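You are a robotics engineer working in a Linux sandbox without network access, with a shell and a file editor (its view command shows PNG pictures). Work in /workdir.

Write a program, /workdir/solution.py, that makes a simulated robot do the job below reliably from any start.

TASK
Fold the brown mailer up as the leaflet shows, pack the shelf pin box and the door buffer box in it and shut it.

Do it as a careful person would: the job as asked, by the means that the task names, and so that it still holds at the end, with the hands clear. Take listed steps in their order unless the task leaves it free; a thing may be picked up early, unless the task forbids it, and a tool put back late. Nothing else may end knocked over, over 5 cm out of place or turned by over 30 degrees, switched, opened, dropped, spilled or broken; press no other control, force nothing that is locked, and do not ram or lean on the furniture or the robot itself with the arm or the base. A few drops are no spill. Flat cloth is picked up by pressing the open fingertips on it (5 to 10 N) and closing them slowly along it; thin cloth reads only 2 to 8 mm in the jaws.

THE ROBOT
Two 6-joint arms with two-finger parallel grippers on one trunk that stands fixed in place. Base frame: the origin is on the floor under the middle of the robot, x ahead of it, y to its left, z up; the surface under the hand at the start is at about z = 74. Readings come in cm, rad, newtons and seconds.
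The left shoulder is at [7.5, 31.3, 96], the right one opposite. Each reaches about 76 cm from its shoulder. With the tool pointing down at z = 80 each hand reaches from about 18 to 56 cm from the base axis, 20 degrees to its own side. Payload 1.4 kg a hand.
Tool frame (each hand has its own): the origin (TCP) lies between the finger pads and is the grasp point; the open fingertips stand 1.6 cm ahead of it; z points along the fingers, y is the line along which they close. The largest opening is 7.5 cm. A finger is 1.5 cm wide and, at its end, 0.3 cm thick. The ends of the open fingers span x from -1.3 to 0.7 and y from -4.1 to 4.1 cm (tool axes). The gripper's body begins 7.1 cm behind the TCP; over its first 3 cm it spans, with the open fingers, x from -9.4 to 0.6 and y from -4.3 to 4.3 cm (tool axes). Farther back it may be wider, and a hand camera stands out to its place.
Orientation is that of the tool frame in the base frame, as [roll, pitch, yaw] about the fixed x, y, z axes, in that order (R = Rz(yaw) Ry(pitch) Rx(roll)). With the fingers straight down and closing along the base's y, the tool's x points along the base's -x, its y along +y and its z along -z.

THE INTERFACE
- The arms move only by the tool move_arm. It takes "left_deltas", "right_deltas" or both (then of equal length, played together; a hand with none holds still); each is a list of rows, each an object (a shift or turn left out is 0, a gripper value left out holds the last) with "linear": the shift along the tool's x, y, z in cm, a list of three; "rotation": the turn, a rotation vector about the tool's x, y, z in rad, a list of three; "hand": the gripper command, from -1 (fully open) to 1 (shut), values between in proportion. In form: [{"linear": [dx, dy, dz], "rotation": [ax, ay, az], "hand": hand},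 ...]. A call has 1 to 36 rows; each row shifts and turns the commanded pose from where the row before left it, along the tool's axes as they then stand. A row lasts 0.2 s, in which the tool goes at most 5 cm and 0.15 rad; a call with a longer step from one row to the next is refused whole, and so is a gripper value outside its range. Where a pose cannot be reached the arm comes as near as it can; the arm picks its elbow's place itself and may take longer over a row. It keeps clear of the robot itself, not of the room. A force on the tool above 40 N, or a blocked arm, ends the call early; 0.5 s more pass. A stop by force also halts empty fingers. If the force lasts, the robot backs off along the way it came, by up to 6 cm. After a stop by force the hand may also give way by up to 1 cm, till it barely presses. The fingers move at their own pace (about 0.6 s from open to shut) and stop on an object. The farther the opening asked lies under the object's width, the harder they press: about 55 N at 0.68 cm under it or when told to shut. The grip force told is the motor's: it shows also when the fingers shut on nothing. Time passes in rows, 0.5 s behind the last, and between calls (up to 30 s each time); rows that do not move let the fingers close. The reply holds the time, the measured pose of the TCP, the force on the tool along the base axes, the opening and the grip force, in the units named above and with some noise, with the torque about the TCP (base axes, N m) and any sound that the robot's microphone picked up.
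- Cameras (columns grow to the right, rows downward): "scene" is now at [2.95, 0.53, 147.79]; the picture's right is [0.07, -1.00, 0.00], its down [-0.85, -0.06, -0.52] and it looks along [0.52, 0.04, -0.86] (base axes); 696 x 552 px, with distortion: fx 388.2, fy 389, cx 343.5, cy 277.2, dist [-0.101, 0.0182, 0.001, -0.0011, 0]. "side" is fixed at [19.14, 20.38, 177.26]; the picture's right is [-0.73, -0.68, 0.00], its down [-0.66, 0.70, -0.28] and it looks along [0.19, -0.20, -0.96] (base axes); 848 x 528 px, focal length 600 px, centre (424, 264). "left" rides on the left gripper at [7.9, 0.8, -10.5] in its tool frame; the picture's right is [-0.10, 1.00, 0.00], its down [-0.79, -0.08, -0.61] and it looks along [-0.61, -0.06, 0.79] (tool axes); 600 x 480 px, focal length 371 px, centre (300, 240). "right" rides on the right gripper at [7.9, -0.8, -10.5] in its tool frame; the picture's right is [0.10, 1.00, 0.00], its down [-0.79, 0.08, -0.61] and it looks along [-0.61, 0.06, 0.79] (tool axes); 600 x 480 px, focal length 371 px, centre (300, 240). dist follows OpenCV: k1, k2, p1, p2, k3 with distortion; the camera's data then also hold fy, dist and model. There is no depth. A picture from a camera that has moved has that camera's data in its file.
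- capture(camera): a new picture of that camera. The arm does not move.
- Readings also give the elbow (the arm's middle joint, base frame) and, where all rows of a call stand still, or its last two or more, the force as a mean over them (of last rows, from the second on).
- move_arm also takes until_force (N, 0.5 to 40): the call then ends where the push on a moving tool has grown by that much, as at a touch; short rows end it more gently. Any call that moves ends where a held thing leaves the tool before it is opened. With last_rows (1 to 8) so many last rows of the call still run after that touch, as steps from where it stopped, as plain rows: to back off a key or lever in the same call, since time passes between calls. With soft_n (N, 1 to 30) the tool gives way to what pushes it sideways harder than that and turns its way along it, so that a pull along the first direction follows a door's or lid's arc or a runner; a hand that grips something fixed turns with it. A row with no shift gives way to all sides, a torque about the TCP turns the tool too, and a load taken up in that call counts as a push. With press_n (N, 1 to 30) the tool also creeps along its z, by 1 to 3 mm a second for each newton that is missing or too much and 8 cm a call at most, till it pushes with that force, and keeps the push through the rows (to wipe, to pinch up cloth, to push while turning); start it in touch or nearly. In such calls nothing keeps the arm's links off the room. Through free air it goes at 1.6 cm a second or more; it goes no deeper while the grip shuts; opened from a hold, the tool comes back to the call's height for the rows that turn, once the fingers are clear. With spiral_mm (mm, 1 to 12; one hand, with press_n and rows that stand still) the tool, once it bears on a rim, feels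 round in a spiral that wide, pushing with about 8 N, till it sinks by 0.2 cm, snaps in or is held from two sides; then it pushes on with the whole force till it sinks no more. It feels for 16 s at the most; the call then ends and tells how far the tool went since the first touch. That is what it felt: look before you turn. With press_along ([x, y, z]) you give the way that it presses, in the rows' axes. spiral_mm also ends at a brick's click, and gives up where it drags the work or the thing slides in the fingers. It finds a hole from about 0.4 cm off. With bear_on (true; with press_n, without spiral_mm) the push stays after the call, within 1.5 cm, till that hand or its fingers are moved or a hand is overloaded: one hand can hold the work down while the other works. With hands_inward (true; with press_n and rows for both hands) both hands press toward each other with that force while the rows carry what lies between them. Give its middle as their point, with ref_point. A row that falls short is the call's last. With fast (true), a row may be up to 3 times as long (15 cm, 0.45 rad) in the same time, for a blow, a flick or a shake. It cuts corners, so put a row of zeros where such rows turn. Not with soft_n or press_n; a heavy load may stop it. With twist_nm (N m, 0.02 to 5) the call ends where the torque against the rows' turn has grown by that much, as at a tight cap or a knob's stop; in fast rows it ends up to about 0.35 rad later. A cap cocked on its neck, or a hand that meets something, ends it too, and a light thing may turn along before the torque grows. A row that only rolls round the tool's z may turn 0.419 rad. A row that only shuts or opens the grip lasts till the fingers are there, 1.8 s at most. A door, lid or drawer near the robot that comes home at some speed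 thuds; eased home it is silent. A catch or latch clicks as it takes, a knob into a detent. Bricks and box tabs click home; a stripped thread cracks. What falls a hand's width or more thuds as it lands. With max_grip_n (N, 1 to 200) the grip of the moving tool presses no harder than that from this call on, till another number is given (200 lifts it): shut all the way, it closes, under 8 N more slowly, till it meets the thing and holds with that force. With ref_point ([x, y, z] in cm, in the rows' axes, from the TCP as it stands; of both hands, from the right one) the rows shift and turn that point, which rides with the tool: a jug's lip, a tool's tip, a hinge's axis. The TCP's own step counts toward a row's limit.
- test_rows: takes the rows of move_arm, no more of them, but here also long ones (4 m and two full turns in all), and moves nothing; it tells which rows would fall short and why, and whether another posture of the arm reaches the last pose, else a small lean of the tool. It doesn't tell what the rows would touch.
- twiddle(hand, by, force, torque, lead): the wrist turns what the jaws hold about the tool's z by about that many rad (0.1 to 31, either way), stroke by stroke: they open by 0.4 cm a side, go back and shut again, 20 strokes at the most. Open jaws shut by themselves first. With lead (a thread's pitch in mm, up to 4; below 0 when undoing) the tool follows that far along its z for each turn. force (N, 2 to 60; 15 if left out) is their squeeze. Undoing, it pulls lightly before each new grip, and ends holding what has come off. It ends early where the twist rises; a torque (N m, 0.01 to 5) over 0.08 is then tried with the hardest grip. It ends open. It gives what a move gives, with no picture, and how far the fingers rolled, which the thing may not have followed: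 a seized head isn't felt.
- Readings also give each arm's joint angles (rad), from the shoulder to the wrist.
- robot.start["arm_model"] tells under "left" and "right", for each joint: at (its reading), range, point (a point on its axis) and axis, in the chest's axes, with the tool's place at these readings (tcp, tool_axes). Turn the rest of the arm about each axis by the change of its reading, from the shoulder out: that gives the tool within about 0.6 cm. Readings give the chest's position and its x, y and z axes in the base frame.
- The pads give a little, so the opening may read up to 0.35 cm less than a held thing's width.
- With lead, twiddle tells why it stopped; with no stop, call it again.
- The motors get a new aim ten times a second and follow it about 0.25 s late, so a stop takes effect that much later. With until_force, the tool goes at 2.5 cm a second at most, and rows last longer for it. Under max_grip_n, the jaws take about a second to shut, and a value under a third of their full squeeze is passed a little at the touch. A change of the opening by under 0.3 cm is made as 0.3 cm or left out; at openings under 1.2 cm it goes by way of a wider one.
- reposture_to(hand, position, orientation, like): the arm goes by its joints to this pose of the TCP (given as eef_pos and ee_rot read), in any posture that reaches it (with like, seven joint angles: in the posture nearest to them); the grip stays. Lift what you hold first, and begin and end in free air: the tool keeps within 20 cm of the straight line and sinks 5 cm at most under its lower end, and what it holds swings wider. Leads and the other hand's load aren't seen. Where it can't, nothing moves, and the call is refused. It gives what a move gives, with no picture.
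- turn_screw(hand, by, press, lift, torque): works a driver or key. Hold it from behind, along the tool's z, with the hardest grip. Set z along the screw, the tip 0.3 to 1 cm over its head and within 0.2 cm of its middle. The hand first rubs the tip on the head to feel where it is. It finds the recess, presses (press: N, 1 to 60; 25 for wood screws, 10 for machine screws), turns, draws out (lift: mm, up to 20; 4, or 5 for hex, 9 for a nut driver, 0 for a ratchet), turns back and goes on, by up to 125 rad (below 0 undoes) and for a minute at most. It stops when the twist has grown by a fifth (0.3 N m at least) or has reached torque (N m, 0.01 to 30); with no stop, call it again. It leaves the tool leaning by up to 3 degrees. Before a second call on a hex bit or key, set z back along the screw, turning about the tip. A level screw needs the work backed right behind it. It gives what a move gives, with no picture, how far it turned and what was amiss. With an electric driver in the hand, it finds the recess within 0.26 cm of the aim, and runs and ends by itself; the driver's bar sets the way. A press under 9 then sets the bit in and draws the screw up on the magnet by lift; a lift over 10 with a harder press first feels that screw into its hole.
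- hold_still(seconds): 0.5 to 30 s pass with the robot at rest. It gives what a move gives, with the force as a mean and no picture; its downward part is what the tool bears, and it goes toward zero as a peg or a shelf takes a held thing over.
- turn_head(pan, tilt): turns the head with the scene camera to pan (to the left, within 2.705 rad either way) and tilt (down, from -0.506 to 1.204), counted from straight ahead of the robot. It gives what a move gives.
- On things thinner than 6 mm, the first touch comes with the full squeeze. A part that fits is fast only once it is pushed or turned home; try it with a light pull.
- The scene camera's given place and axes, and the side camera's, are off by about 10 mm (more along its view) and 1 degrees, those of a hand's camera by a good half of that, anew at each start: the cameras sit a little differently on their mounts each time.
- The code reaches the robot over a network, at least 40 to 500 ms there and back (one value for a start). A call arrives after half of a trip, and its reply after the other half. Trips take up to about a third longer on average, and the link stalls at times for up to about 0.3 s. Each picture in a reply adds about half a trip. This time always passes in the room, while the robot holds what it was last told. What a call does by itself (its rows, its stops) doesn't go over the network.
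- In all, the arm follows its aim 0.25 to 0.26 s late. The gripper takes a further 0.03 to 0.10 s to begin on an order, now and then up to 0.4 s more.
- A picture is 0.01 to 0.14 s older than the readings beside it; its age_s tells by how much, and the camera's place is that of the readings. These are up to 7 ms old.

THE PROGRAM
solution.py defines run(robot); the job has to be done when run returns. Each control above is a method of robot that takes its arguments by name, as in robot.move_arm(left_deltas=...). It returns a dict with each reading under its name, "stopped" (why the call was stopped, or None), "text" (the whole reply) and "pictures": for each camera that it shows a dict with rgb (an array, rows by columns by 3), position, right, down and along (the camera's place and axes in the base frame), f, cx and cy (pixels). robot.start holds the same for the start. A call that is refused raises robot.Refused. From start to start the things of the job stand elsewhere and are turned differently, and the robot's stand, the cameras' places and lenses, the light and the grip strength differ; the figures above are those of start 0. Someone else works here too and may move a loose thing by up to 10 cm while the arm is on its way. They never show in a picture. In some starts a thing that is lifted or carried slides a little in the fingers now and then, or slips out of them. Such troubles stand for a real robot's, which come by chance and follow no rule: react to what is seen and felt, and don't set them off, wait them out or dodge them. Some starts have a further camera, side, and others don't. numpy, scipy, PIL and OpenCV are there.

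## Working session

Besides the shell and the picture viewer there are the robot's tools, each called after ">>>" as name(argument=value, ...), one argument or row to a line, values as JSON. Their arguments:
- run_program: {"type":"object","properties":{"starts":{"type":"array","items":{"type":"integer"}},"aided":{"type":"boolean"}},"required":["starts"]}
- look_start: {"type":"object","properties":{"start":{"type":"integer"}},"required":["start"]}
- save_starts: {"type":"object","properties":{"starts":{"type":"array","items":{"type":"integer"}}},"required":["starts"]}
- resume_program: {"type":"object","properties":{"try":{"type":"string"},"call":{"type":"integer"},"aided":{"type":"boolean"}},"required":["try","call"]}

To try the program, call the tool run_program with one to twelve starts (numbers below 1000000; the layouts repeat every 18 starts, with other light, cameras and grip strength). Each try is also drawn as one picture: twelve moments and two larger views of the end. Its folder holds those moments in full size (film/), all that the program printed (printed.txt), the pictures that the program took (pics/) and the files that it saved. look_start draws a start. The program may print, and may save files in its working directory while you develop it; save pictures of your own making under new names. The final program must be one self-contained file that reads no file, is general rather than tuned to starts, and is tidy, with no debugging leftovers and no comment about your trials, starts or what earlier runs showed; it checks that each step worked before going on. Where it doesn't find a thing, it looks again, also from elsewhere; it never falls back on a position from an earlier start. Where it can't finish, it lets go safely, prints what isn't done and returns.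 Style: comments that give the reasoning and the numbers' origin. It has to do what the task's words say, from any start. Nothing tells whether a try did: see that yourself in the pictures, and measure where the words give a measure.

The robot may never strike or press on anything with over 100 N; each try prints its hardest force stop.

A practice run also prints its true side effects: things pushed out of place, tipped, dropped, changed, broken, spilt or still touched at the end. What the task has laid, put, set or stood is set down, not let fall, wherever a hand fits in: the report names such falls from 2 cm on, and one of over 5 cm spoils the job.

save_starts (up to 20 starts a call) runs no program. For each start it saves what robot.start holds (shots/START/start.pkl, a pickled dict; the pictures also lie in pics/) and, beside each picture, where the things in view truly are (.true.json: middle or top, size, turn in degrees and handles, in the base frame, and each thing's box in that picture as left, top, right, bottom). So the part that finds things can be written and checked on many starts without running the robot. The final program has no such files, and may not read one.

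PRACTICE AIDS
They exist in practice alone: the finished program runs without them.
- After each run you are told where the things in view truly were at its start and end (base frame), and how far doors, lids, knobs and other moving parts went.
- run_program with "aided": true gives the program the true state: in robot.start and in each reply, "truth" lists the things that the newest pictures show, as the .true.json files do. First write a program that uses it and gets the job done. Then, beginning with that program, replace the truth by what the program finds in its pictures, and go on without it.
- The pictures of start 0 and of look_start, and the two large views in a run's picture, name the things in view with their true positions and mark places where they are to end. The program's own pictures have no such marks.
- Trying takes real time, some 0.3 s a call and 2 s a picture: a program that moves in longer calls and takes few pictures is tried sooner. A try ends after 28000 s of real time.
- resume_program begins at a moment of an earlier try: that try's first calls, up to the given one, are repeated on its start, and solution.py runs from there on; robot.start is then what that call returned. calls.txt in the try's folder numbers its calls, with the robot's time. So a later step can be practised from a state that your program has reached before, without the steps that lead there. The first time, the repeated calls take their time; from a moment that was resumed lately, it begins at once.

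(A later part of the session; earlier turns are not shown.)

View /workdir/v/a.png

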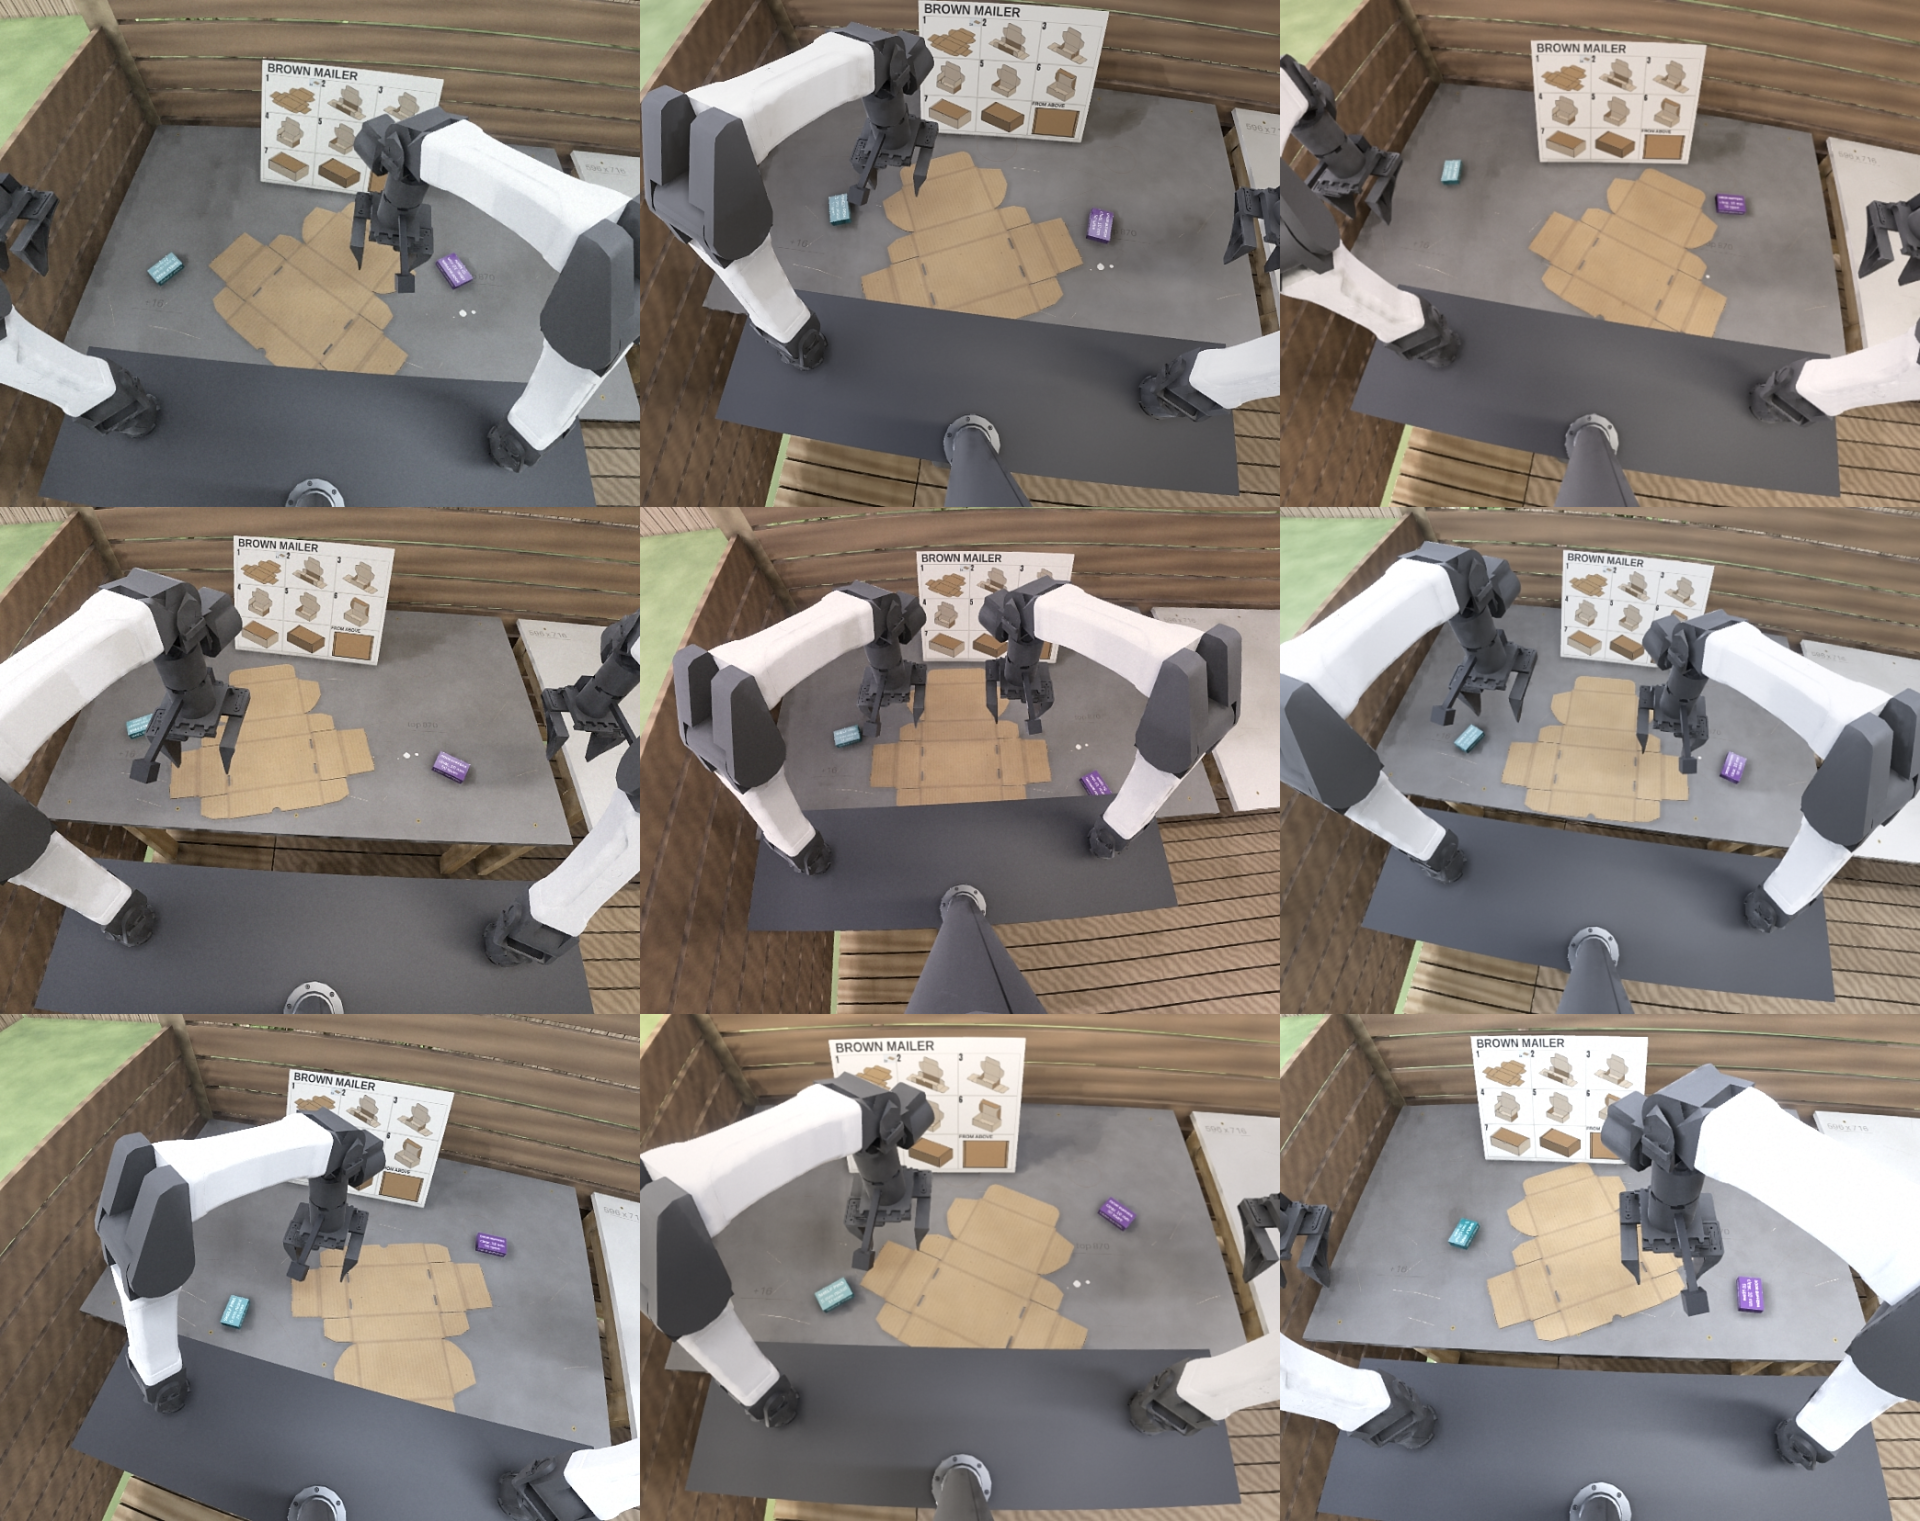

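View /workdir/v/b.png

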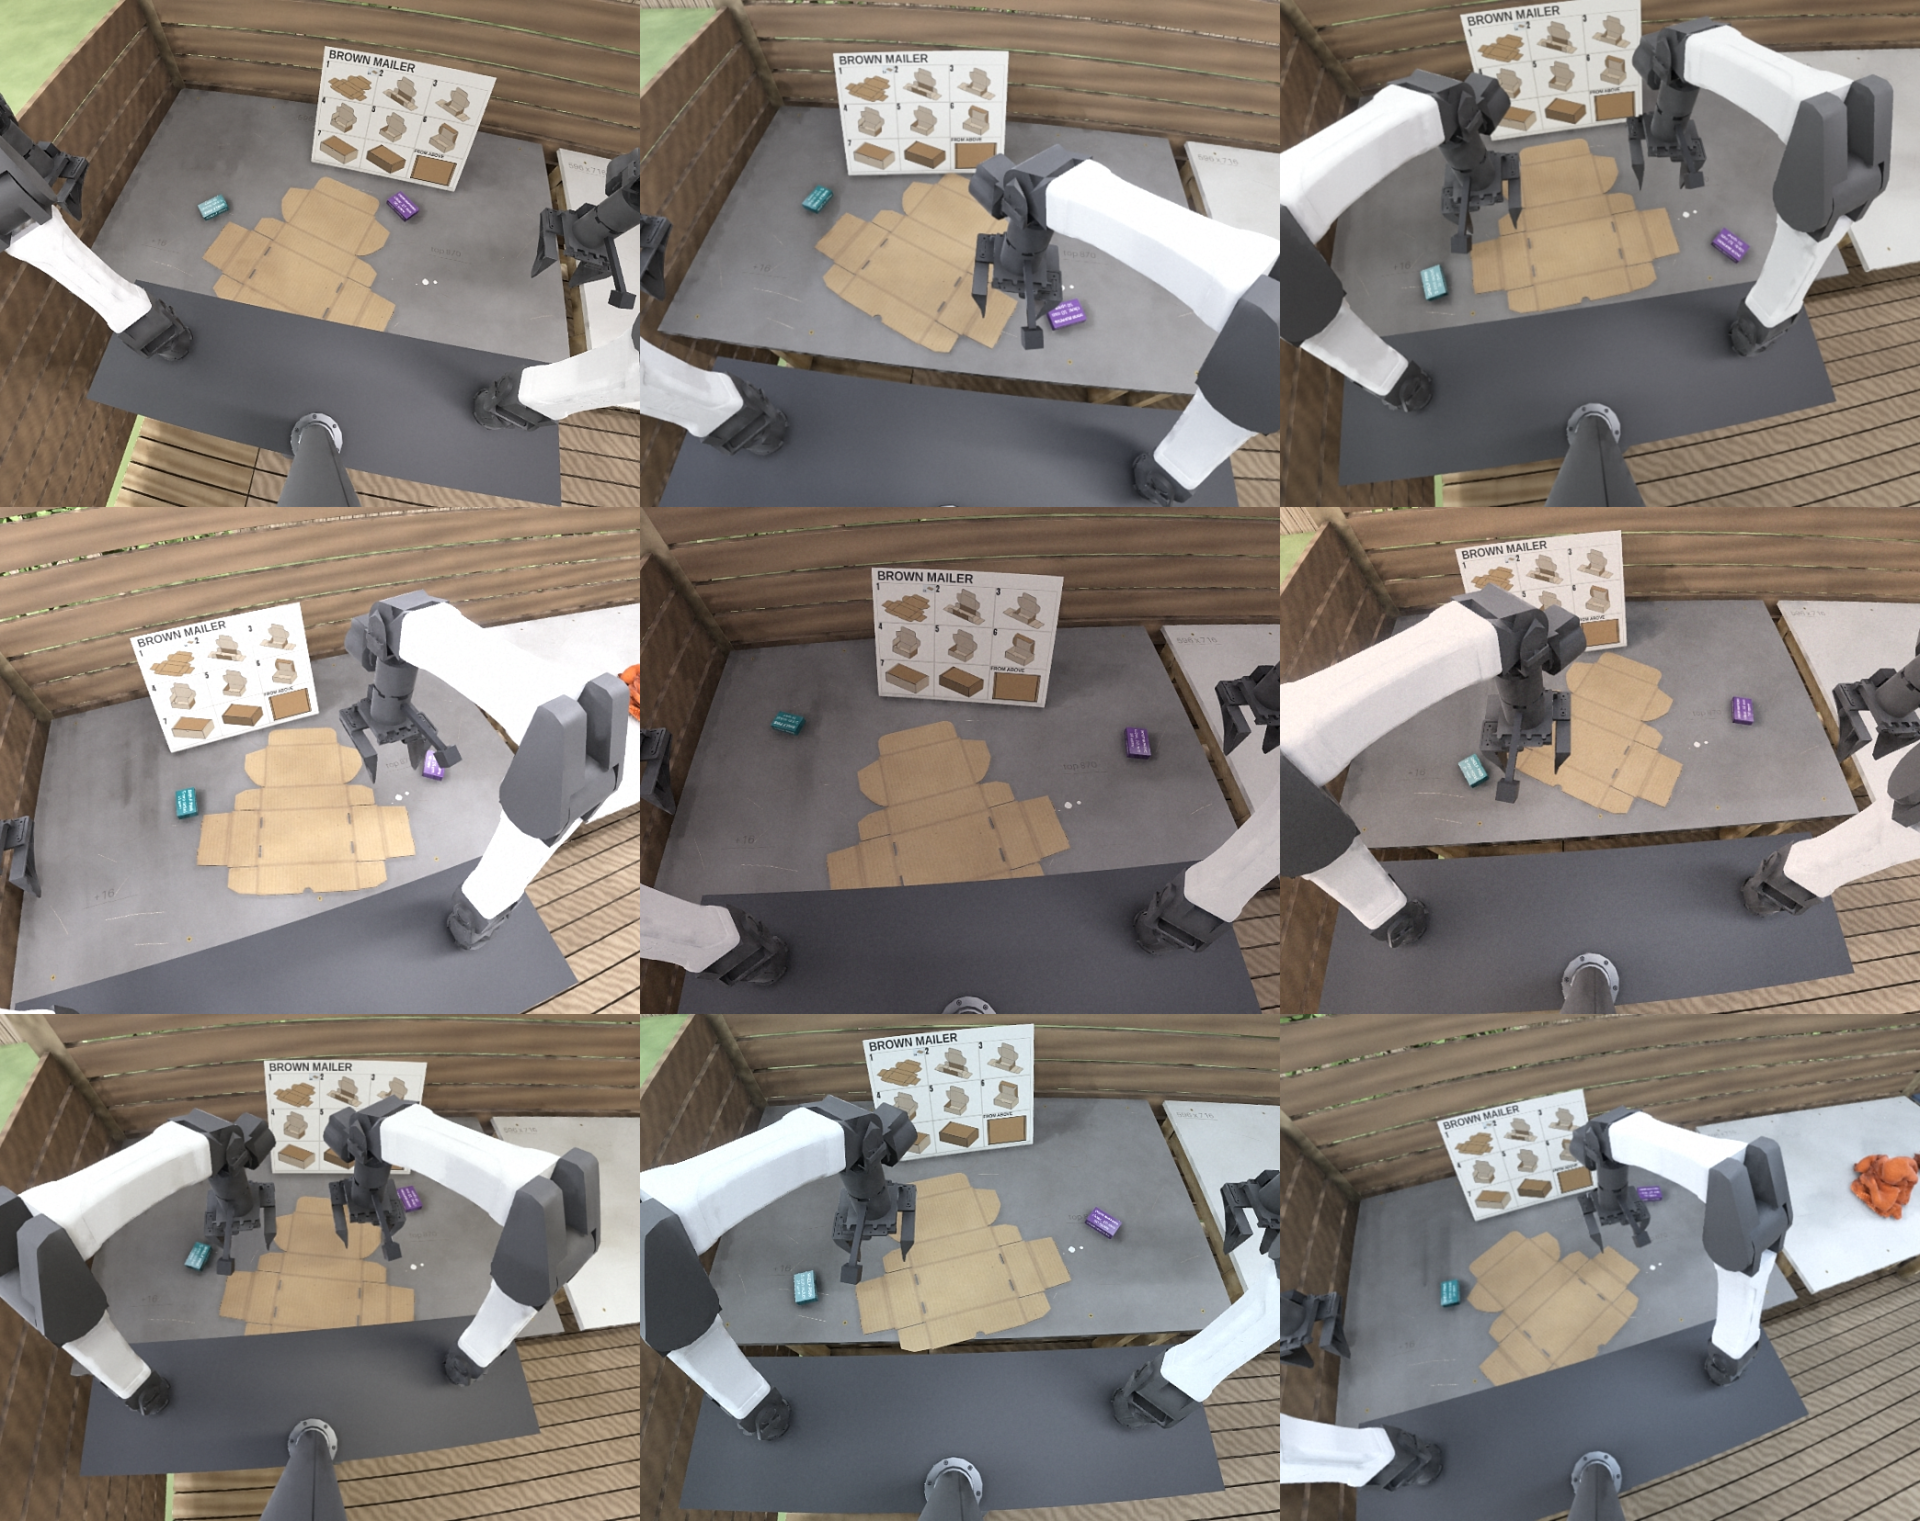

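View /workdir/v/c.png

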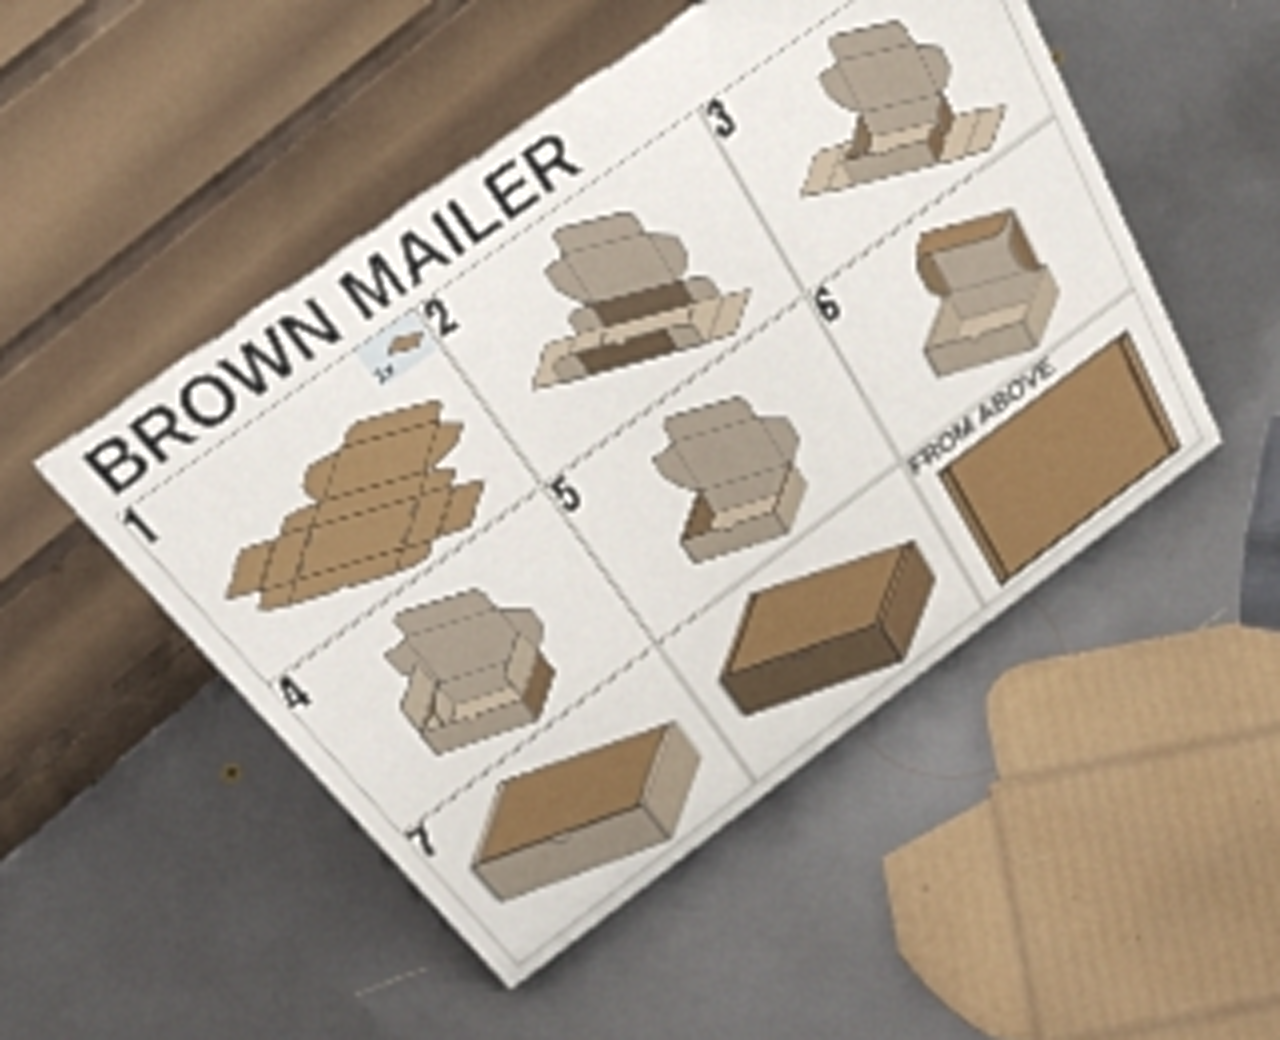

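```bash
cd /workdir; cat > tab.py <<'E'
import json,glob,pickle,numpy as np
for s in range(18):
    T={}
    for f in glob.glob(f'shots/{s}/pics/*.true.json'):
        for t in json.load(open(f))['things']: T[t['name']]=t
    d=pickle.load(open(f'shots/{s}/start.pkl','rb'))
    m=T['brown mailer']
    print(s,m['centre'],m['size'],m['yaw'], [ (n[:5],T[n]['centre'],T[n]['size'],T[n]['yaw']) for n in ('shelf pin box','door buffer box') if n in T], 'side' in d['pictures'], [n for n in T if 'mailer' not in n and 'box' not in n], np.round(d['pictures']['scene']['position'],0))
    if s in (3,12):
        a=np.radians(m['yaw']);R=np.array([[np.cos(a),-np.sin(a),0],[np.sin(a),np.cos(a),0],[0,0,1]]);c=np.array(m['centre'])
        for n,t in sorted(T.items()):
            if 'pivot' in t:
                print('   ',n,np.round((t['centre']-c)@R,2),'piv',np.round((t['pivot']-c)@R,2),'ax',np.round(np.array(t['axis'])@R,1),[np.round((h-c)@R,2) for h in t.get('handles',[])],t['now'],t['shut_open'])
E
python3 tab.py
```

```text
0 [31.7, 6.2, 74.1] [21.6, 13.3, 0.3] -125.0 [('shelf', [38.4, 38.9, 74.9], [7.0, 4.5, 1.9], 140.0), ('door ', [43.2, -28.3, 74.9], [7.5, 5.0, 1.8], 30.0)] True [] [  3.   1. 148.]
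1 [28.6, 3.6, 74.1] [21.6, 13.3, 0.3] -65.0 [('shelf', [39.4, 36.8, 74.9], [7.0, 4.5, 1.9], -160.0), ('door ', [43.1, -24.3, 74.9], [7.5, 5.0, 1.8], 171.0)] True [] [  2.   1. 147.]
2 [31.2, -2.2, 74.1] [21.6, 13.3, 0.3] -110.0 [('shelf', [52.4, 49.0, 74.9], [7.0, 4.5, 1.9], -168.0), ('door ', [55.1, -27.5, 74.9], [7.5, 5.0, 1.8], -85.0)] True [] [  2.   1. 147.]
3 [44.5, 13.1, 74.1] [21.6, 13.3, 0.3] -78.0 [('shelf', [53.0, 47.8, 74.9], [7.0, 4.5, 1.9], 116.0), ('door ', [44.9, -29.7, 74.9], [7.5, 5.0, 1.8], -117.0)] True [] [  3.   0. 148.]
    brown mailer back wall [-0.04  9.92  0.  ] piv [0.   6.75 0.  ] ax [1. 0. 0.] [] -0.0 [90.0, 0.0]
    brown mailer front wall [-0.02 -9.71  0.  ] piv [ 0.02 -6.65  0.  ] ax [-1. -0.  0.] [] 0.0 [90.0, 0.0]
    brown mailer left back ear [-13.47   9.71   0.  ] piv [-10.47   9.89   0.  ] ax [-0.  1.  0.] [array([-15.91,   9.31,   0.  ])] 0.0 [90.0, 0.0]
    brown mailer left front ear [-13.49  -9.6    0.  ] piv [-10.47  -9.84   0.  ] ax [-0.  1.  0.] [array([-15.96,  -9.18,   0.  ])] -0.0 [90.0, 0.0]
    brown mailer left inner wall [-20.95   0.06   0.  ] piv [-17.79  -0.     0.  ] ax [-0.  1.  0.] [array([-2.32e+01,  2.00e-02,  0.00e+00])] 0.0 [90.0, 0.0]
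    brown mailer left outer wall [-1.4e+01  1.0e-02  0.0e+00] piv [-10.83   0.05   0.  ] ax [-0.  1.  0.] [] 0.0 [90.0, 0.0]
    brown mailer left wall top [-17.47   0.03   0.  ] piv [-17.16   0.07   0.  ] ax [-0.  1.  0.] [] 0.0 [90.0, 0.0]
    brown mailer right back ear [13.51  9.7   0.  ] piv [10.49  9.94  0.  ] ax [ 0. -1.  0.] [array([15.98,  9.28,  0.  ])] 0.0 [90.0, 0.0]
    brown mailer right front ear [13.5  -9.62  0.  ] piv [10.49 -9.8   0.  ] ax [ 0. -1.  0.] [array([15.93, -9.21,  0.  ])] -0.0 [90.0, 0.0]
    brown mailer right inner wall [20.97  0.04  0.  ] piv [17.81  0.1   0.  ] ax [ 0. -1.  0.] [array([23.22,  0.07,  0.  ])] 0.0 [90.0, 0.0]
    brown mailer right outer wall [14.02  0.09  0.  ] piv [10.85  0.05  0.  ] ax [ 0. -1.  0.] [] 0.0 [90.0, 0.0]
    brown mailer right wall top [17.5   0.06  0.  ] piv [17.08  0.05  0.  ] ax [ 0. -1.  0.] [] 0.0 [90.0, 0.0]
4 [30.3, -1.3, 74.1] [21.6, 13.3, 0.3] -91.0 [('shelf', [39.8, 30.0, 74.9], [7.0, 4.5, 1.9], -76.0), ('door ', [21.1, -36.4, 74.9], [7.5, 5.0, 1.8], 23.0)] True [] [  2.  -0. 147.]
5 [35.8, 5.3, 74.1] [21.6, 13.3, 0.3] -87.0 [('shelf', [39.7, 41.1, 74.9], [7.0, 4.5, 1.9], -25.0), ('door ', [41.5, -30.8, 74.9], [7.5, 5.0, 1.8], -19.0)] True [] [  2.   1. 147.]
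6 [43.3, -4.9, 74.1] [21.6, 13.3, 0.3] 108.0 [('shelf', [27.4, 28.9, 74.9], [7.0, 4.5, 1.9], 1.0), ('door ', [62.9, -28.6, 74.9], [7.5, 5.0, 1.8], -90.0)] True [] [  3.   2. 148.]
7 [27.5, -1.4, 74.1] [21.6, 13.3, 0.3] -115.0 [('shelf', [29.2, 27.7, 74.9], [7.0, 4.5, 1.9], -56.0), ('door ', [51.0, -36.2, 74.9], [7.5, 5.0, 1.8], -132.0)] True [] [  2.   0. 147.]
8 [41.6, 3.1, 74.1] [21.6, 13.3, 0.3] -67.0 [('shelf', [49.6, 35.2, 74.9], [7.0, 4.5, 1.9], 164.0), ('door ', [35.9, -30.4, 74.9], [7.5, 5.0, 1.8], 176.0)] True [] [  3.   0. 147.]
9 [26.9, 11.8, 74.1] [21.6, 13.3, 0.3] -107.0 [('shelf', [42.6, 38.3, 74.9], [7.0, 4.5, 1.9], 132.0), ('door ', [53.5, -11.9, 74.9], [7.5, 5.0, 1.8], -132.0)] True [] [  2.   1. 147.]
10 [42.7, 14.4, 74.1] [21.6, 13.3, 0.3] -114.0 [('shelf', [60.9, 42.1, 74.9], [7.0, 4.5, 1.9], 161.0), ('door ', [36.4, -20.1, 74.9], [7.5, 5.0, 1.8], 111.0)] True [] [  3.   1. 148.]
11 [33.2, -1.3, 74.1] [21.6, 13.3, 0.3] -87.0 [('shelf', [29.4, 31.2, 74.9], [7.0, 4.5, 1.9], 13.0), ('door ', [28.2, -37.7, 74.9], [7.5, 5.0, 1.8], 40.0)] True [] [  2.  -1. 147.]
12 [35.7, -10.3, 74.1] [21.6, 13.3, 0.3] -105.0 [('shelf', [51.7, 14.7, 74.9], [7.0, 4.5, 1.9], 178.0), ('door ', [43.6, -47.1, 74.9], [7.5, 5.0, 1.8], 145.0)] True [] [  3.  -2. 148.]
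    brown mailer back wall [-0.04  9.82  0.  ] piv [-0.01  6.62  0.  ] ax [ 1. -0.  0.] [] -0.0 [90.0, 0.0]
    brown mailer front wall [ 0.04 -9.82  0.  ] piv [ 0.01 -6.62  0.  ] ax [-1.  0.  0.] [] 0.0 [90.0, 0.0]
    brown mailer left front ear [-13.44  -9.71   0.  ] piv [-10.48  -9.95   0.  ] ax [0. 1. 0.] [array([-15.93,  -9.34,   0.  ])] -0.0 [90.0, 0.0]
    brown mailer left inner wall [-2.091e+01 -1.000e-02  0.000e+00] piv [-1.78e+01 -1.00e-02  0.00e+00] ax [0. 1. 0.] [array([-23.29,  -0.03,   0.  ])] 0.0 [90.0, 0.0]
    brown mailer left outer wall [-13.97  -0.02   0.  ] piv [-1.087e+01 -1.000e-02  0.000e+00] ax [0. 1. 0.] [] 0.0 [90.0, 0.0]
    brown mailer lid [-0.04 19.45  0.  ] piv [-0.05 12.93  0.  ] ax [ 1. -0.  0.] [] -0.0 [90.0, 0.0]
    brown mailer right back ear [13.44  9.71  0.  ] piv [10.48  9.95  0.  ] ax [-0. -1.  0.] [array([15.93,  9.34,  0.  ])] 0.0 [90.0, 0.0]
    brown mailer right front ear [13.46 -9.65  0.  ] piv [10.5  -9.82  0.  ] ax [-0. -1.  0.] [array([15.95, -9.29,  0.  ])] -0.0 [90.0, 0.0]
    brown mailer right inner wall [2.091e+01 1.000e-02 0.000e+00] piv [1.78e+01 1.00e-02 0.00e+00] ax [-0. -1.  0.] [array([23.19,  0.  ,  0.  ])] 0.0 [90.0, 0.0]
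    brown mailer right lid wing [12.02 19.68  0.  ] piv [ 9.65 19.25  0.  ] ax [-0. -1.  0.] [array([14.22, 21.1 ,  0.  ])] 0.0 [90.0, 0.0]
    brown mailer right outer wall [13.97  0.02  0.  ] piv [ 1.077e+01 -1.000e-02  0.000e+00] ax [-0. -1.  0.] [] 0.0 [90.0, 0.0]
    brown mailer right wall top [17.49  0.03  0.  ] piv [17.08  0.02  0.  ] ax [-0. -1.  0.] [] 0.0 [90.0, 0.0]
13 [24.9, 1.6, 74.1] [21.6, 13.3, 0.3] -78.0 [('shelf', [59.4, 39.4, 74.9], [7.0, 4.5, 1.9], 70.0), ('door ', [47.2, -44.2, 74.9], [7.5, 5.0, 1.8], 169.0)] True [] [  3.  -0. 148.]
14 [44.7, -1.2, 74.1] [21.6, 13.3, 0.3] -120.0 [('shelf', [39.1, 25.2, 74.9], [7.0, 4.5, 1.9], -150.0), ('door ', [52.2, -43.8, 74.9], [7.5, 5.0, 1.8], -13.0)] True [] [  3.  -1. 148.]
15 [25.6, -3.6, 74.1] [21.6, 13.3, 0.3] -101.0 [('shelf', [40.7, 26.9, 74.9], [7.0, 4.5, 1.9], 158.0), ('door ', [54.3, -32.7, 74.9], [7.5, 5.0, 1.8], 11.0)] True [] [  2.  -1. 147.]
16 [35.1, -3.2, 74.1] [21.6, 13.3, 0.3] -76.0 [('shelf', [34.5, 32.6, 74.9], [7.0, 4.5, 1.9], -167.0), ('door ', [50.1, -38.7, 74.9], [7.5, 5.0, 1.8], -131.0)] True [] [  2.  -0. 147.]
17 [31.5, -2.2, 74.1] [21.6, 13.3, 0.3] -59.0 [('shelf', [46.4, 26.7, 74.9], [7.0, 4.5, 1.9], -2.0), ('door ', [64.1, -38.9, 74.9], [7.5, 5.0, 1.8], -102.0)] True [] [  3.  -2. 148.]
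```

```bash
cd /workdir; pip list 2>/dev/null | head -50; cat > rect.py <<'E'
import json,glob,pickle,numpy as np,cv2,sys
def truth(s):
    T={}
    for f in glob.glob(f'shots/{s}/pics/*.true.json'):
        for t in json.load(open(f))['things']: T[t['name']]=t
    return T
def project(cam,P):
    d=P-np.array(cam['position'])
    z=d@np.array(cam['along']);x=d@np.array(cam['right'])/z;y=d@np.array(cam['down'])/z
    if 'dist' in cam:
        k1,k2,p1,p2,k3=cam['dist'];r2=x*x+y*y;g=1+k1*r2+k2*r2*r2+k3*r2**3
        x,y=x*g+2*p1*x*y+p2*(r2+2*x*x),y*g+p1*(r2+2*y*y)+2*p2*x*y
    return np.stack([cam['f']*x+cam['cx'],cam.get('fy',cam['f'])*y+cam['cy']],-1)
def rect(cam,c,yaw,z=74.3,k=20,xr=(-27,27),yr=(-16,35)):
    X,Y=np.meshgrid(np.arange(xr[0],xr[1],1/k),np.arange(yr[1],yr[0],-1/k))
    a=np.radians(yaw)
    P=np.stack([c[0]+X*np.cos(a)-Y*np.sin(a),c[1]+X*np.sin(a)+Y*np.cos(a),X*0+z],-1)
    uv=project(cam,P).astype(np.float32)
    return cv2.remap(cam['rgb'][...,::-1],uv[...,0],uv[...,1],cv2.INTER_CUBIC)
if __name__=='__main__':
    s=int(sys.argv[1]);T=truth(s);m=T['brown mailer']
    d=pickle.load(open(f'shots/{s}/start.pkl','rb'))
    cv2.imwrite('v/a.png',rect(d['pictures'][sys.argv[2]],m['centre'],m['yaw']))
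E
python3 rect.py 2 side
```

```text
(no output)
```

View /workdir/v/a.png

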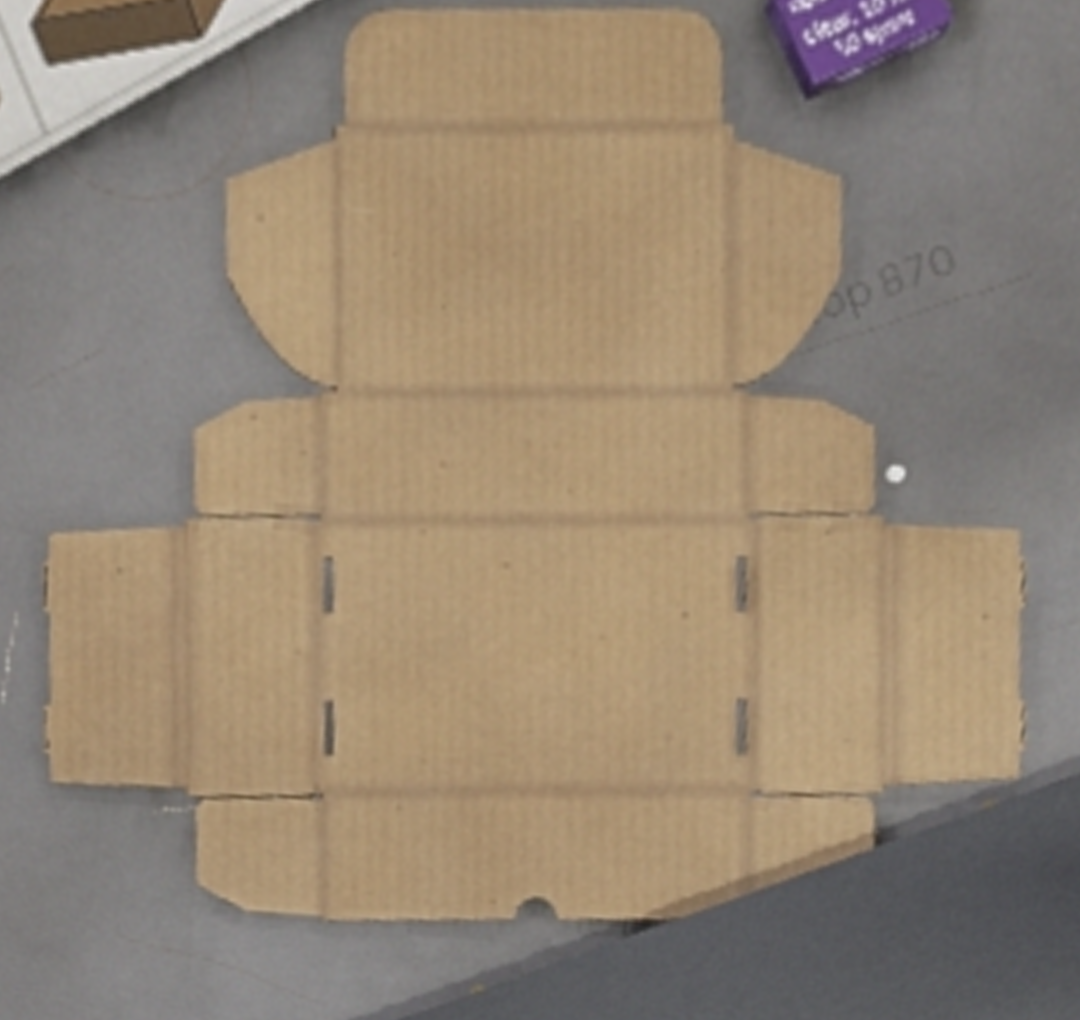

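```bash
cd /workdir; mkdir -p exp; cat > lib0.py <<'E'
import numpy as np, cv2, pickle, time
from scipy.spatial.transform import Rotation as Rot
np.set_printoptions(precision=2, suppress=True, linewidth=160)
def rv(v): return Rot.from_rotvec(v).as_matrix()
def logR(R): return Rot.from_matrix(R).as_rotvec()
def Rz(d): return rv([0,0,np.radians(d)])
def Ry(d): return rv([0,np.radians(d),0])
def Rx(d): return rv([np.radians(d),0,0])
DOWN=np.diag([-1.,1,-1])
A=lambda *a: np.array(a,float)
class Bot:
    def __init__(s,robot):
        s.r=robot; s.last=robot.start; s.cmd={}; s.grip={}
        s.truth={}
        s.note(robot.start)
        for h in ('left','right'):
            s.cmd[h]=s.pose(h); s.grip[h]=1-2*s.last[h+'_finger_gap']/7.5
    def note(s,rep):
        s.last=rep
        for t in rep.get('truth',[]) or []: s.truth[t['name'].replace('brown mailer ','')]=t
        return rep
    def pose(s,h):
        return np.array(s.last[h+'_eef_pos'],float), Rot.from_euler('xyz',s.last[h+'_ee_rot']).as_matrix()
    def rows(s,h,poses,grips=None):
        p,R=s.cmd[h]; out=[]
        for i,(q,Q) in enumerate(poses):
            r={'linear':(R.T@(q-p)).tolist(),'rotation':logR(R.T@Q).tolist()}
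            if grips is not None and grips[i] is not None: r['hand']=float(np.clip(grips[i],-1,1))
            out.append(r); p,R=q,Q
        return out
    def line(s,a,b,step=3.,turn=.13,n=None):
        w=logR(a[1].T@b[1])
        n=n or max(1,int(np.ceil(max(np.linalg.norm(b[0]-a[0])/step,np.linalg.norm(w)/turn))))
        return [(a[0]+(b[0]-a[0])*k/n,a[1]@rv(w*k/n)) for k in range(1,n+1)]
    def play(s,paths,grip=None,**kw):
        n=max(len(p) for p in paths.values())
        paths={h:p+[p[-1]]*(n-len(p)) for h,p in paths.items()}
        for i in range(0,n,36):
            args={}
            for h,p in paths.items():
                seg=p[i:i+36]
                g=None if not grip or h not in grip else [grip[h]]*len(seg)
                args[h+'_deltas']=s.rows(h,seg,g)
                s.cmd[h]=seg[-1]
            rep=s.note(s.r.move_arm(**args,**kw))
            if rep['stopped']:
                print('STOPPED',rep['stopped']); break
        return rep
    def go(s,h,p,R=None,grip=None,step=3.,**kw):
        R=s.cmd[h][1] if R is None else R
        return s.play({h:s.line(s.cmd[h],(np.array(p,float),R),step)},None if grip is None else {h:grip},**kw)
    def show(s,h,tag=''):
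        p,R=s.pose(h);c,C=s.cmd[h]
        print(tag,h,'t%.1f'%s.last['clock'],'p',p,'err',p-c,'rerr',np.degrees(logR(R@C.T)),'F',np.array(s.last[h+'_wrist_force']),'gap',s.last[h+'_finger_gap'],'q',np.array(s.last[h+'_joint angles']))
    def snap(s,cam):
        return s.note(s.r.capture(camera=cam))['pictures'][cam]
    def angles(s,tag=''):
        m=s.truth.get('brown mailer',{})
        print(tag,'M',m.get('centre'),m.get('yaw'),m.get('tilt'),{''.join(w[0] for w in k.split())+k[-2:]:v['now'] for k,v in s.truth.items() if 'now' in v and abs(v['now'])>.5})
E
cat > exp/e1.py <<'E'
def run(robot):
    b=Bot(robot)
    print(type(robot.start.get('truth')), robot.start.keys())
    for h in b.cmd: b.show(h,'start')
    rep=b.go('left',[30,22,95],DOWN); print(rep['text']); print(rep.keys(), rep['pictures'].keys())
    b.show('left')
    for i in range(2):
        b.go('left',[30,22,95],DOWN); b.show('left','zero')
    b.go('right',[30,-22,95],DOWN); b.show('right')
    for d in ([3,0,0],[-3,0,0],[0,3,0],[0,-3,0],[0,0,3],[0,0,-3],[.3,0,0],[.3,0,0],[.3,0,0],[0,0,.3],[0,0,.3],[0,0,.3]):
        b.go('left',b.cmd['left'][0]+d); b.show('left',str(d))
    # side view of the left gripper by the right camera
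    b.go('left',[32,8,84],DOWN,grip=1); b.show('left')
    R=Rz(90)@Ry(-40)@DOWN
    print(robot.test_rows(right_deltas=b.rows('right',[(A(30,-12,86),R)]))['text'])
    b.go('right',[30,-12,86],R); b.show('right')
    b.snap('right'); b.snap('left'); b.snap('side'); b.snap('scene')
    b.go('left',[32,8,84],Rz(-90)@DOWN,grip=1); b.show('left')
    b.snap('right')
    b.go('left',[32,8,84],Rz(-90)@DOWN,grip=-1); b.go('left',[32,8,84]); b.show('left')
    b.snap('right')
    print(b.last['text'])
E
cat > mk.sh <<'E'
#!/bin/bash
cat lib0.py "$@" > solution.py
E
chmod +x mk.sh; ./mk.sh exp/e1.py
```

```text
(no output)
```

>>> run_program(
  starts=[11],
  aided=true,
)

```text
start 11: the program ran to its end; ended at 25 s after 28 calls; force stops 0; side effects: none; picture: runs/002_start11/film.png
truly, at the start (base frame, cm): brown mailer middle [33.2, -1.3, 74.1], turned -87.0 degrees; shelf pin box middle [29.4, 31.2, 74.9], turned 13.0 degrees; brown mailer inside top [33.6, -1.2, 74.3], turned -87.0 degrees; door buffer box middle [28.2, -37.7, 74.9], turned 40.0 degrees; brown mailer left outer wall middle [32.4, 12.7, 74.1], turned to 0.0 degrees (shut 90.0, open 0.0); brown mailer right wall top middle [34.3, -18.7, 74.1], turned to 0.0 degrees (shut 90.0, open 0.0); brown mailer left wall top middle [32.2, 16.2, 74.1], turned to 0.0 degrees (shut 90.0, open 0.0); brown mailer right inner wall middle [34.5, -22.1, 74.1], turned to 0.0 degrees (shut 90.0, open 0.0); brown mailer right outer wall middle [34.1, -15.2, 74.1], turned to 0.0 degrees (shut 90.0, open 0.0); brown mailer left inner wall middle [32.0, 19.6, 74.1], turned to 0.0 degrees (shut 90.0, open 0.0); brown mailer left front ear middle [22.8, 11.6, 74.1], turned to -0.0 degrees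 (shut 90.0, open 0.0); brown mailer right back ear middle [43.7, -14.1, 74.1], turned to 0.0 degrees (shut 90.0, open 0.0); brown mailer left back ear middle [42.1, 12.8, 74.1], turned to 0.0 degrees (shut 90.0, open 0.0); brown mailer right front ear middle [24.4, -15.3, 74.1], turned to -0.0 degrees (shut 90.0, open 0.0); brown mailer front wall middle [23.5, -1.8, 74.1], turned to 0.0 degrees (shut 90.0, open 0.0); brown mailer back wall middle [43.0, -0.7, 74.1], turned to -0.0 degrees (shut 90.0, open 0.0)
truly, at the end (base frame, cm): brown mailer middle [33.2, -1.3, 74.1], turned -87.0 degrees; shelf pin box middle [29.4, 31.2, 74.9], turned 13.0 degrees; brown mailer inside top [33.6, -1.2, 74.3], turned -87.0 degrees; door buffer box middle [28.2, -37.7, 74.9], turned 40.0 degrees; brown mailer left outer wall middle [32.4, 12.7, 74.1], turned to 0.0 degrees (shut 90.0, open 0.0); brown mailer right outer wall middle [34.1, -15.2, 74.1], turned to 0.0 degrees (shut 90.0, open 0.0); brown mailer left wall top middle [32.2, 16.2, 74.1], turned to 0.0 degrees (shut 90.0, open 0.0); brown mailer right front ear middle [24.4, -15.3, 74.1], turned to -0.0 degrees (shut 90.0, open 0.0); brown mailer right wall top middle [34.3, -18.7, 74.1], turned to 0.0 degrees (shut 90.0, open 0.0); brown mailer left front ear middle [22.8, 11.6, 74.1], turned to -0.0 degrees (shut 90.0, open 0.0); brown mailer left back ear middle [42.1, 12.8, 74.1], turned to 0.0 degrees (shut 90.0, open 0.0); brown mailer left inner wall middle [32.0, 19.6, 74.1], turned to 0.0 degrees (shut 90.0, open 0.0); brown mailer right inner wall middle [34.5, -22.1, 74.1], turned to 0.0 degrees (shut 90.0, open 0.0); brown mailer front wall middle [23.5, -1.8, 74.1], turned to 0.0 degrees (shut 90.0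, open 0.0); brown mailer back wall middle [43.0, -0.7, 74.1], turned to -0.0 degrees (shut 90.0, open 0.0); brown mailer right back ear middle [43.7, -14.1, 74.1], turned to 0.0 degrees (shut 90.0, open 0.0)
truly, parts that move: brown mailer left outer wall turns from 90 (shut) to 0 (open) degrees: 0 at the start, 0 to 0 on the way, 0 at the end; brown mailer right wall top turns from 90 (shut) to 0 (open) degrees: 0 at the start, 0 to 0 on the way, 0 at the end; brown mailer left wall top turns from 90 (shut) to 0 (open) degrees: 0 at the start, 0 to 0 on the way, 0 at the end; brown mailer right inner wall turns from 90 (shut) to 0 (open) degrees: 0 at the start, 0 to 0 on the way, 0 at the end; brown mailer right outer wall turns from 90 (shut) to 0 (open) degrees: 0 at the start, 0 to 0 on the way, 0 at the end; brown mailer left inner wall turns from 90 (shut) to 0 (open) degrees: 0 at the start, 0 to 0 on the way, 0 at the end; brown mailer left front ear turns from 90 (shut) to 0 (open) degrees: -0 at the start, -0 to -0 on the way, -0 at the end; brown mailer right back ear turns from 90 (shut) to 0 (open) degrees: 0 at the start, 0 to 0 on the way, 0 at the end
.08 0.09 0.07] rerr [-0.21 -0.23  0.21] F [-0.8  0.1 -1.3] gap 7.5 q [0.24 0.2  0.   1.72 1.22 1.57 0.25]
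[-3, 0, 0] left t5.8 p [30.02 22.09 95.01] err [0.02 0.09 0.01] rerr [-0.09  0.17 -0.09] F [ 3.5 -0.8  0.8] gap 7.5 q [0.27 0.1  0.   1.84 1.2  1.57 0.27]
[0, 3, 0] left t6.5 p [30.04 24.92 94.85] err [ 0.04 -0.08 -0.15] rerr [-0.09  0.29  0.38] F [ 0.1  0.2 -0.1] gap 7.5 q [0.17 0.08 0.   1.87 1.2  1.57 0.18]
[0, -3, 0] left t7.3 p [30.09 21.89 94.93] err [ 0.09 -0.11 -0.07] rerr [-0.21  0.   -0.09] F [-3.3  1.4 -1.3] gap 7.5 q [0.28 0.1  0.   1.84 1.2  1.57 0.27]
[0, 0, 3] left t8.1 p [30.21 21.85 97.72] err [ 0.21 -0.15 -0.28] rerr [-0.21  0.11 -0.09] F [-0.9 -0.2 -2. ] gap 7.5 q [0.27 0.1  0.   1.74 1.31 1.57 0.27]
[0, 0, -3] left t8.9 p [30.09 21.97 94.98] err [ 0.09 -0.03 -0.02] rerr [-0.21 -0.    0.03] F [ 1.2 -1.   2.1] gap 7.5 q [0.27 0.1  0.   1.84 1.2  1.57 0.27]
[0.3, 0, 0] left t9.7 p [30.24 22.   94.97] err [-0.06  0.   -0.03] rerr [-0.21  0.06  0.21] F [-3.9  1.1 -0.5] gap 7.5 q [0.27 0.1  0.   1.84 1.2  1.57 0.27]
[0.3, 0, 0] left t10.5 p [30.5  21.93 94.98] err [-0.1  -0.07 -0.02] rerr [-0.21 -0.    0.21] F [-2.8  0.8 -0.9] gap 7.5 q [0.27 0.11 0.   1.83 1.2  1.57 0.27]
[0.3, 0, 0] left t11.3 p [30.83 21.89 94.97] err [-0.07 -0.11 -0.03] rerr [-0.21 -0.12  0.32] F [-3.1  0.4 -2.3] gap 7.5 q [0.27 0.12 0.   1.81 1.2  1.57 0.27]
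[0, 0, 0.3] left t12.1 p [30.86 21.94 95.25] err [-0.04 -0.06 -0.05] rerr [-0.21 -0.12  0.32] F [-1.9  0.  -2.6] gap 7.5 q [0.27 0.12 0.   1.8  1.21 1.57 0.27]
[0, 0, 0.3] left t12.9 p [30.83 22.   95.47] err [-0.07  0.   -0.13] rerr [-0.21 -0.    0.38] F [ 0.4 -0.2 -2.1] gap 7.5 q [0.26 0.12 0.   1.8  1.22 1.57 0.27]
[0, 0, 0.3] left t13.7 p [30.86 21.97 95.77] err [-0.04 -0.03 -0.13] rerr [-0.21 -0.    0.32] F [-1.   0.5 -2.1] gap 7.5 q [0.27 0.12 0.   1.78 1.24 1.57 0.27]
 left t15.7 p [31.95  8.04 84.04] err [-0.05  0.04  0.04] rerr [-0.32  0.12 -0.38] F [-3.7  3.5  0.1] gap 0.0 q [0.62 0.5  0.   1.76 0.87 1.57 0.62]
every row is in reach
 right t19.0 p [ 29.95 -12.09  86.04] err [-0.05 -0.09  0.04] rerr [-0.29 -0.02 -0.84] F [-1.2 -0.3  1.3] gap 7.5 q [ 0.42  0.02  0.    2.37  0.42  0.95 -1.03]
 left t22.7 p [31.92  8.05 83.96] err [-0.08  0.05 -0.04] rerr [-0.11  0.03  0.53] F [ 3.  -3.4 -0.6] gap 0.0 q [ 0.79  0.49  0.    1.78  0.87  1.57 -0.77]
 left t24.8 p [31.97  8.02 84.  ] err [-0.03  0.02  0.  ] rerr [-0.    0.03  0.41] F [-1.9  2.  -0.6] gap 7.43 q [ 0.79  0.49  0.    1.78  0.87  1.57 -0.77]
taken
```

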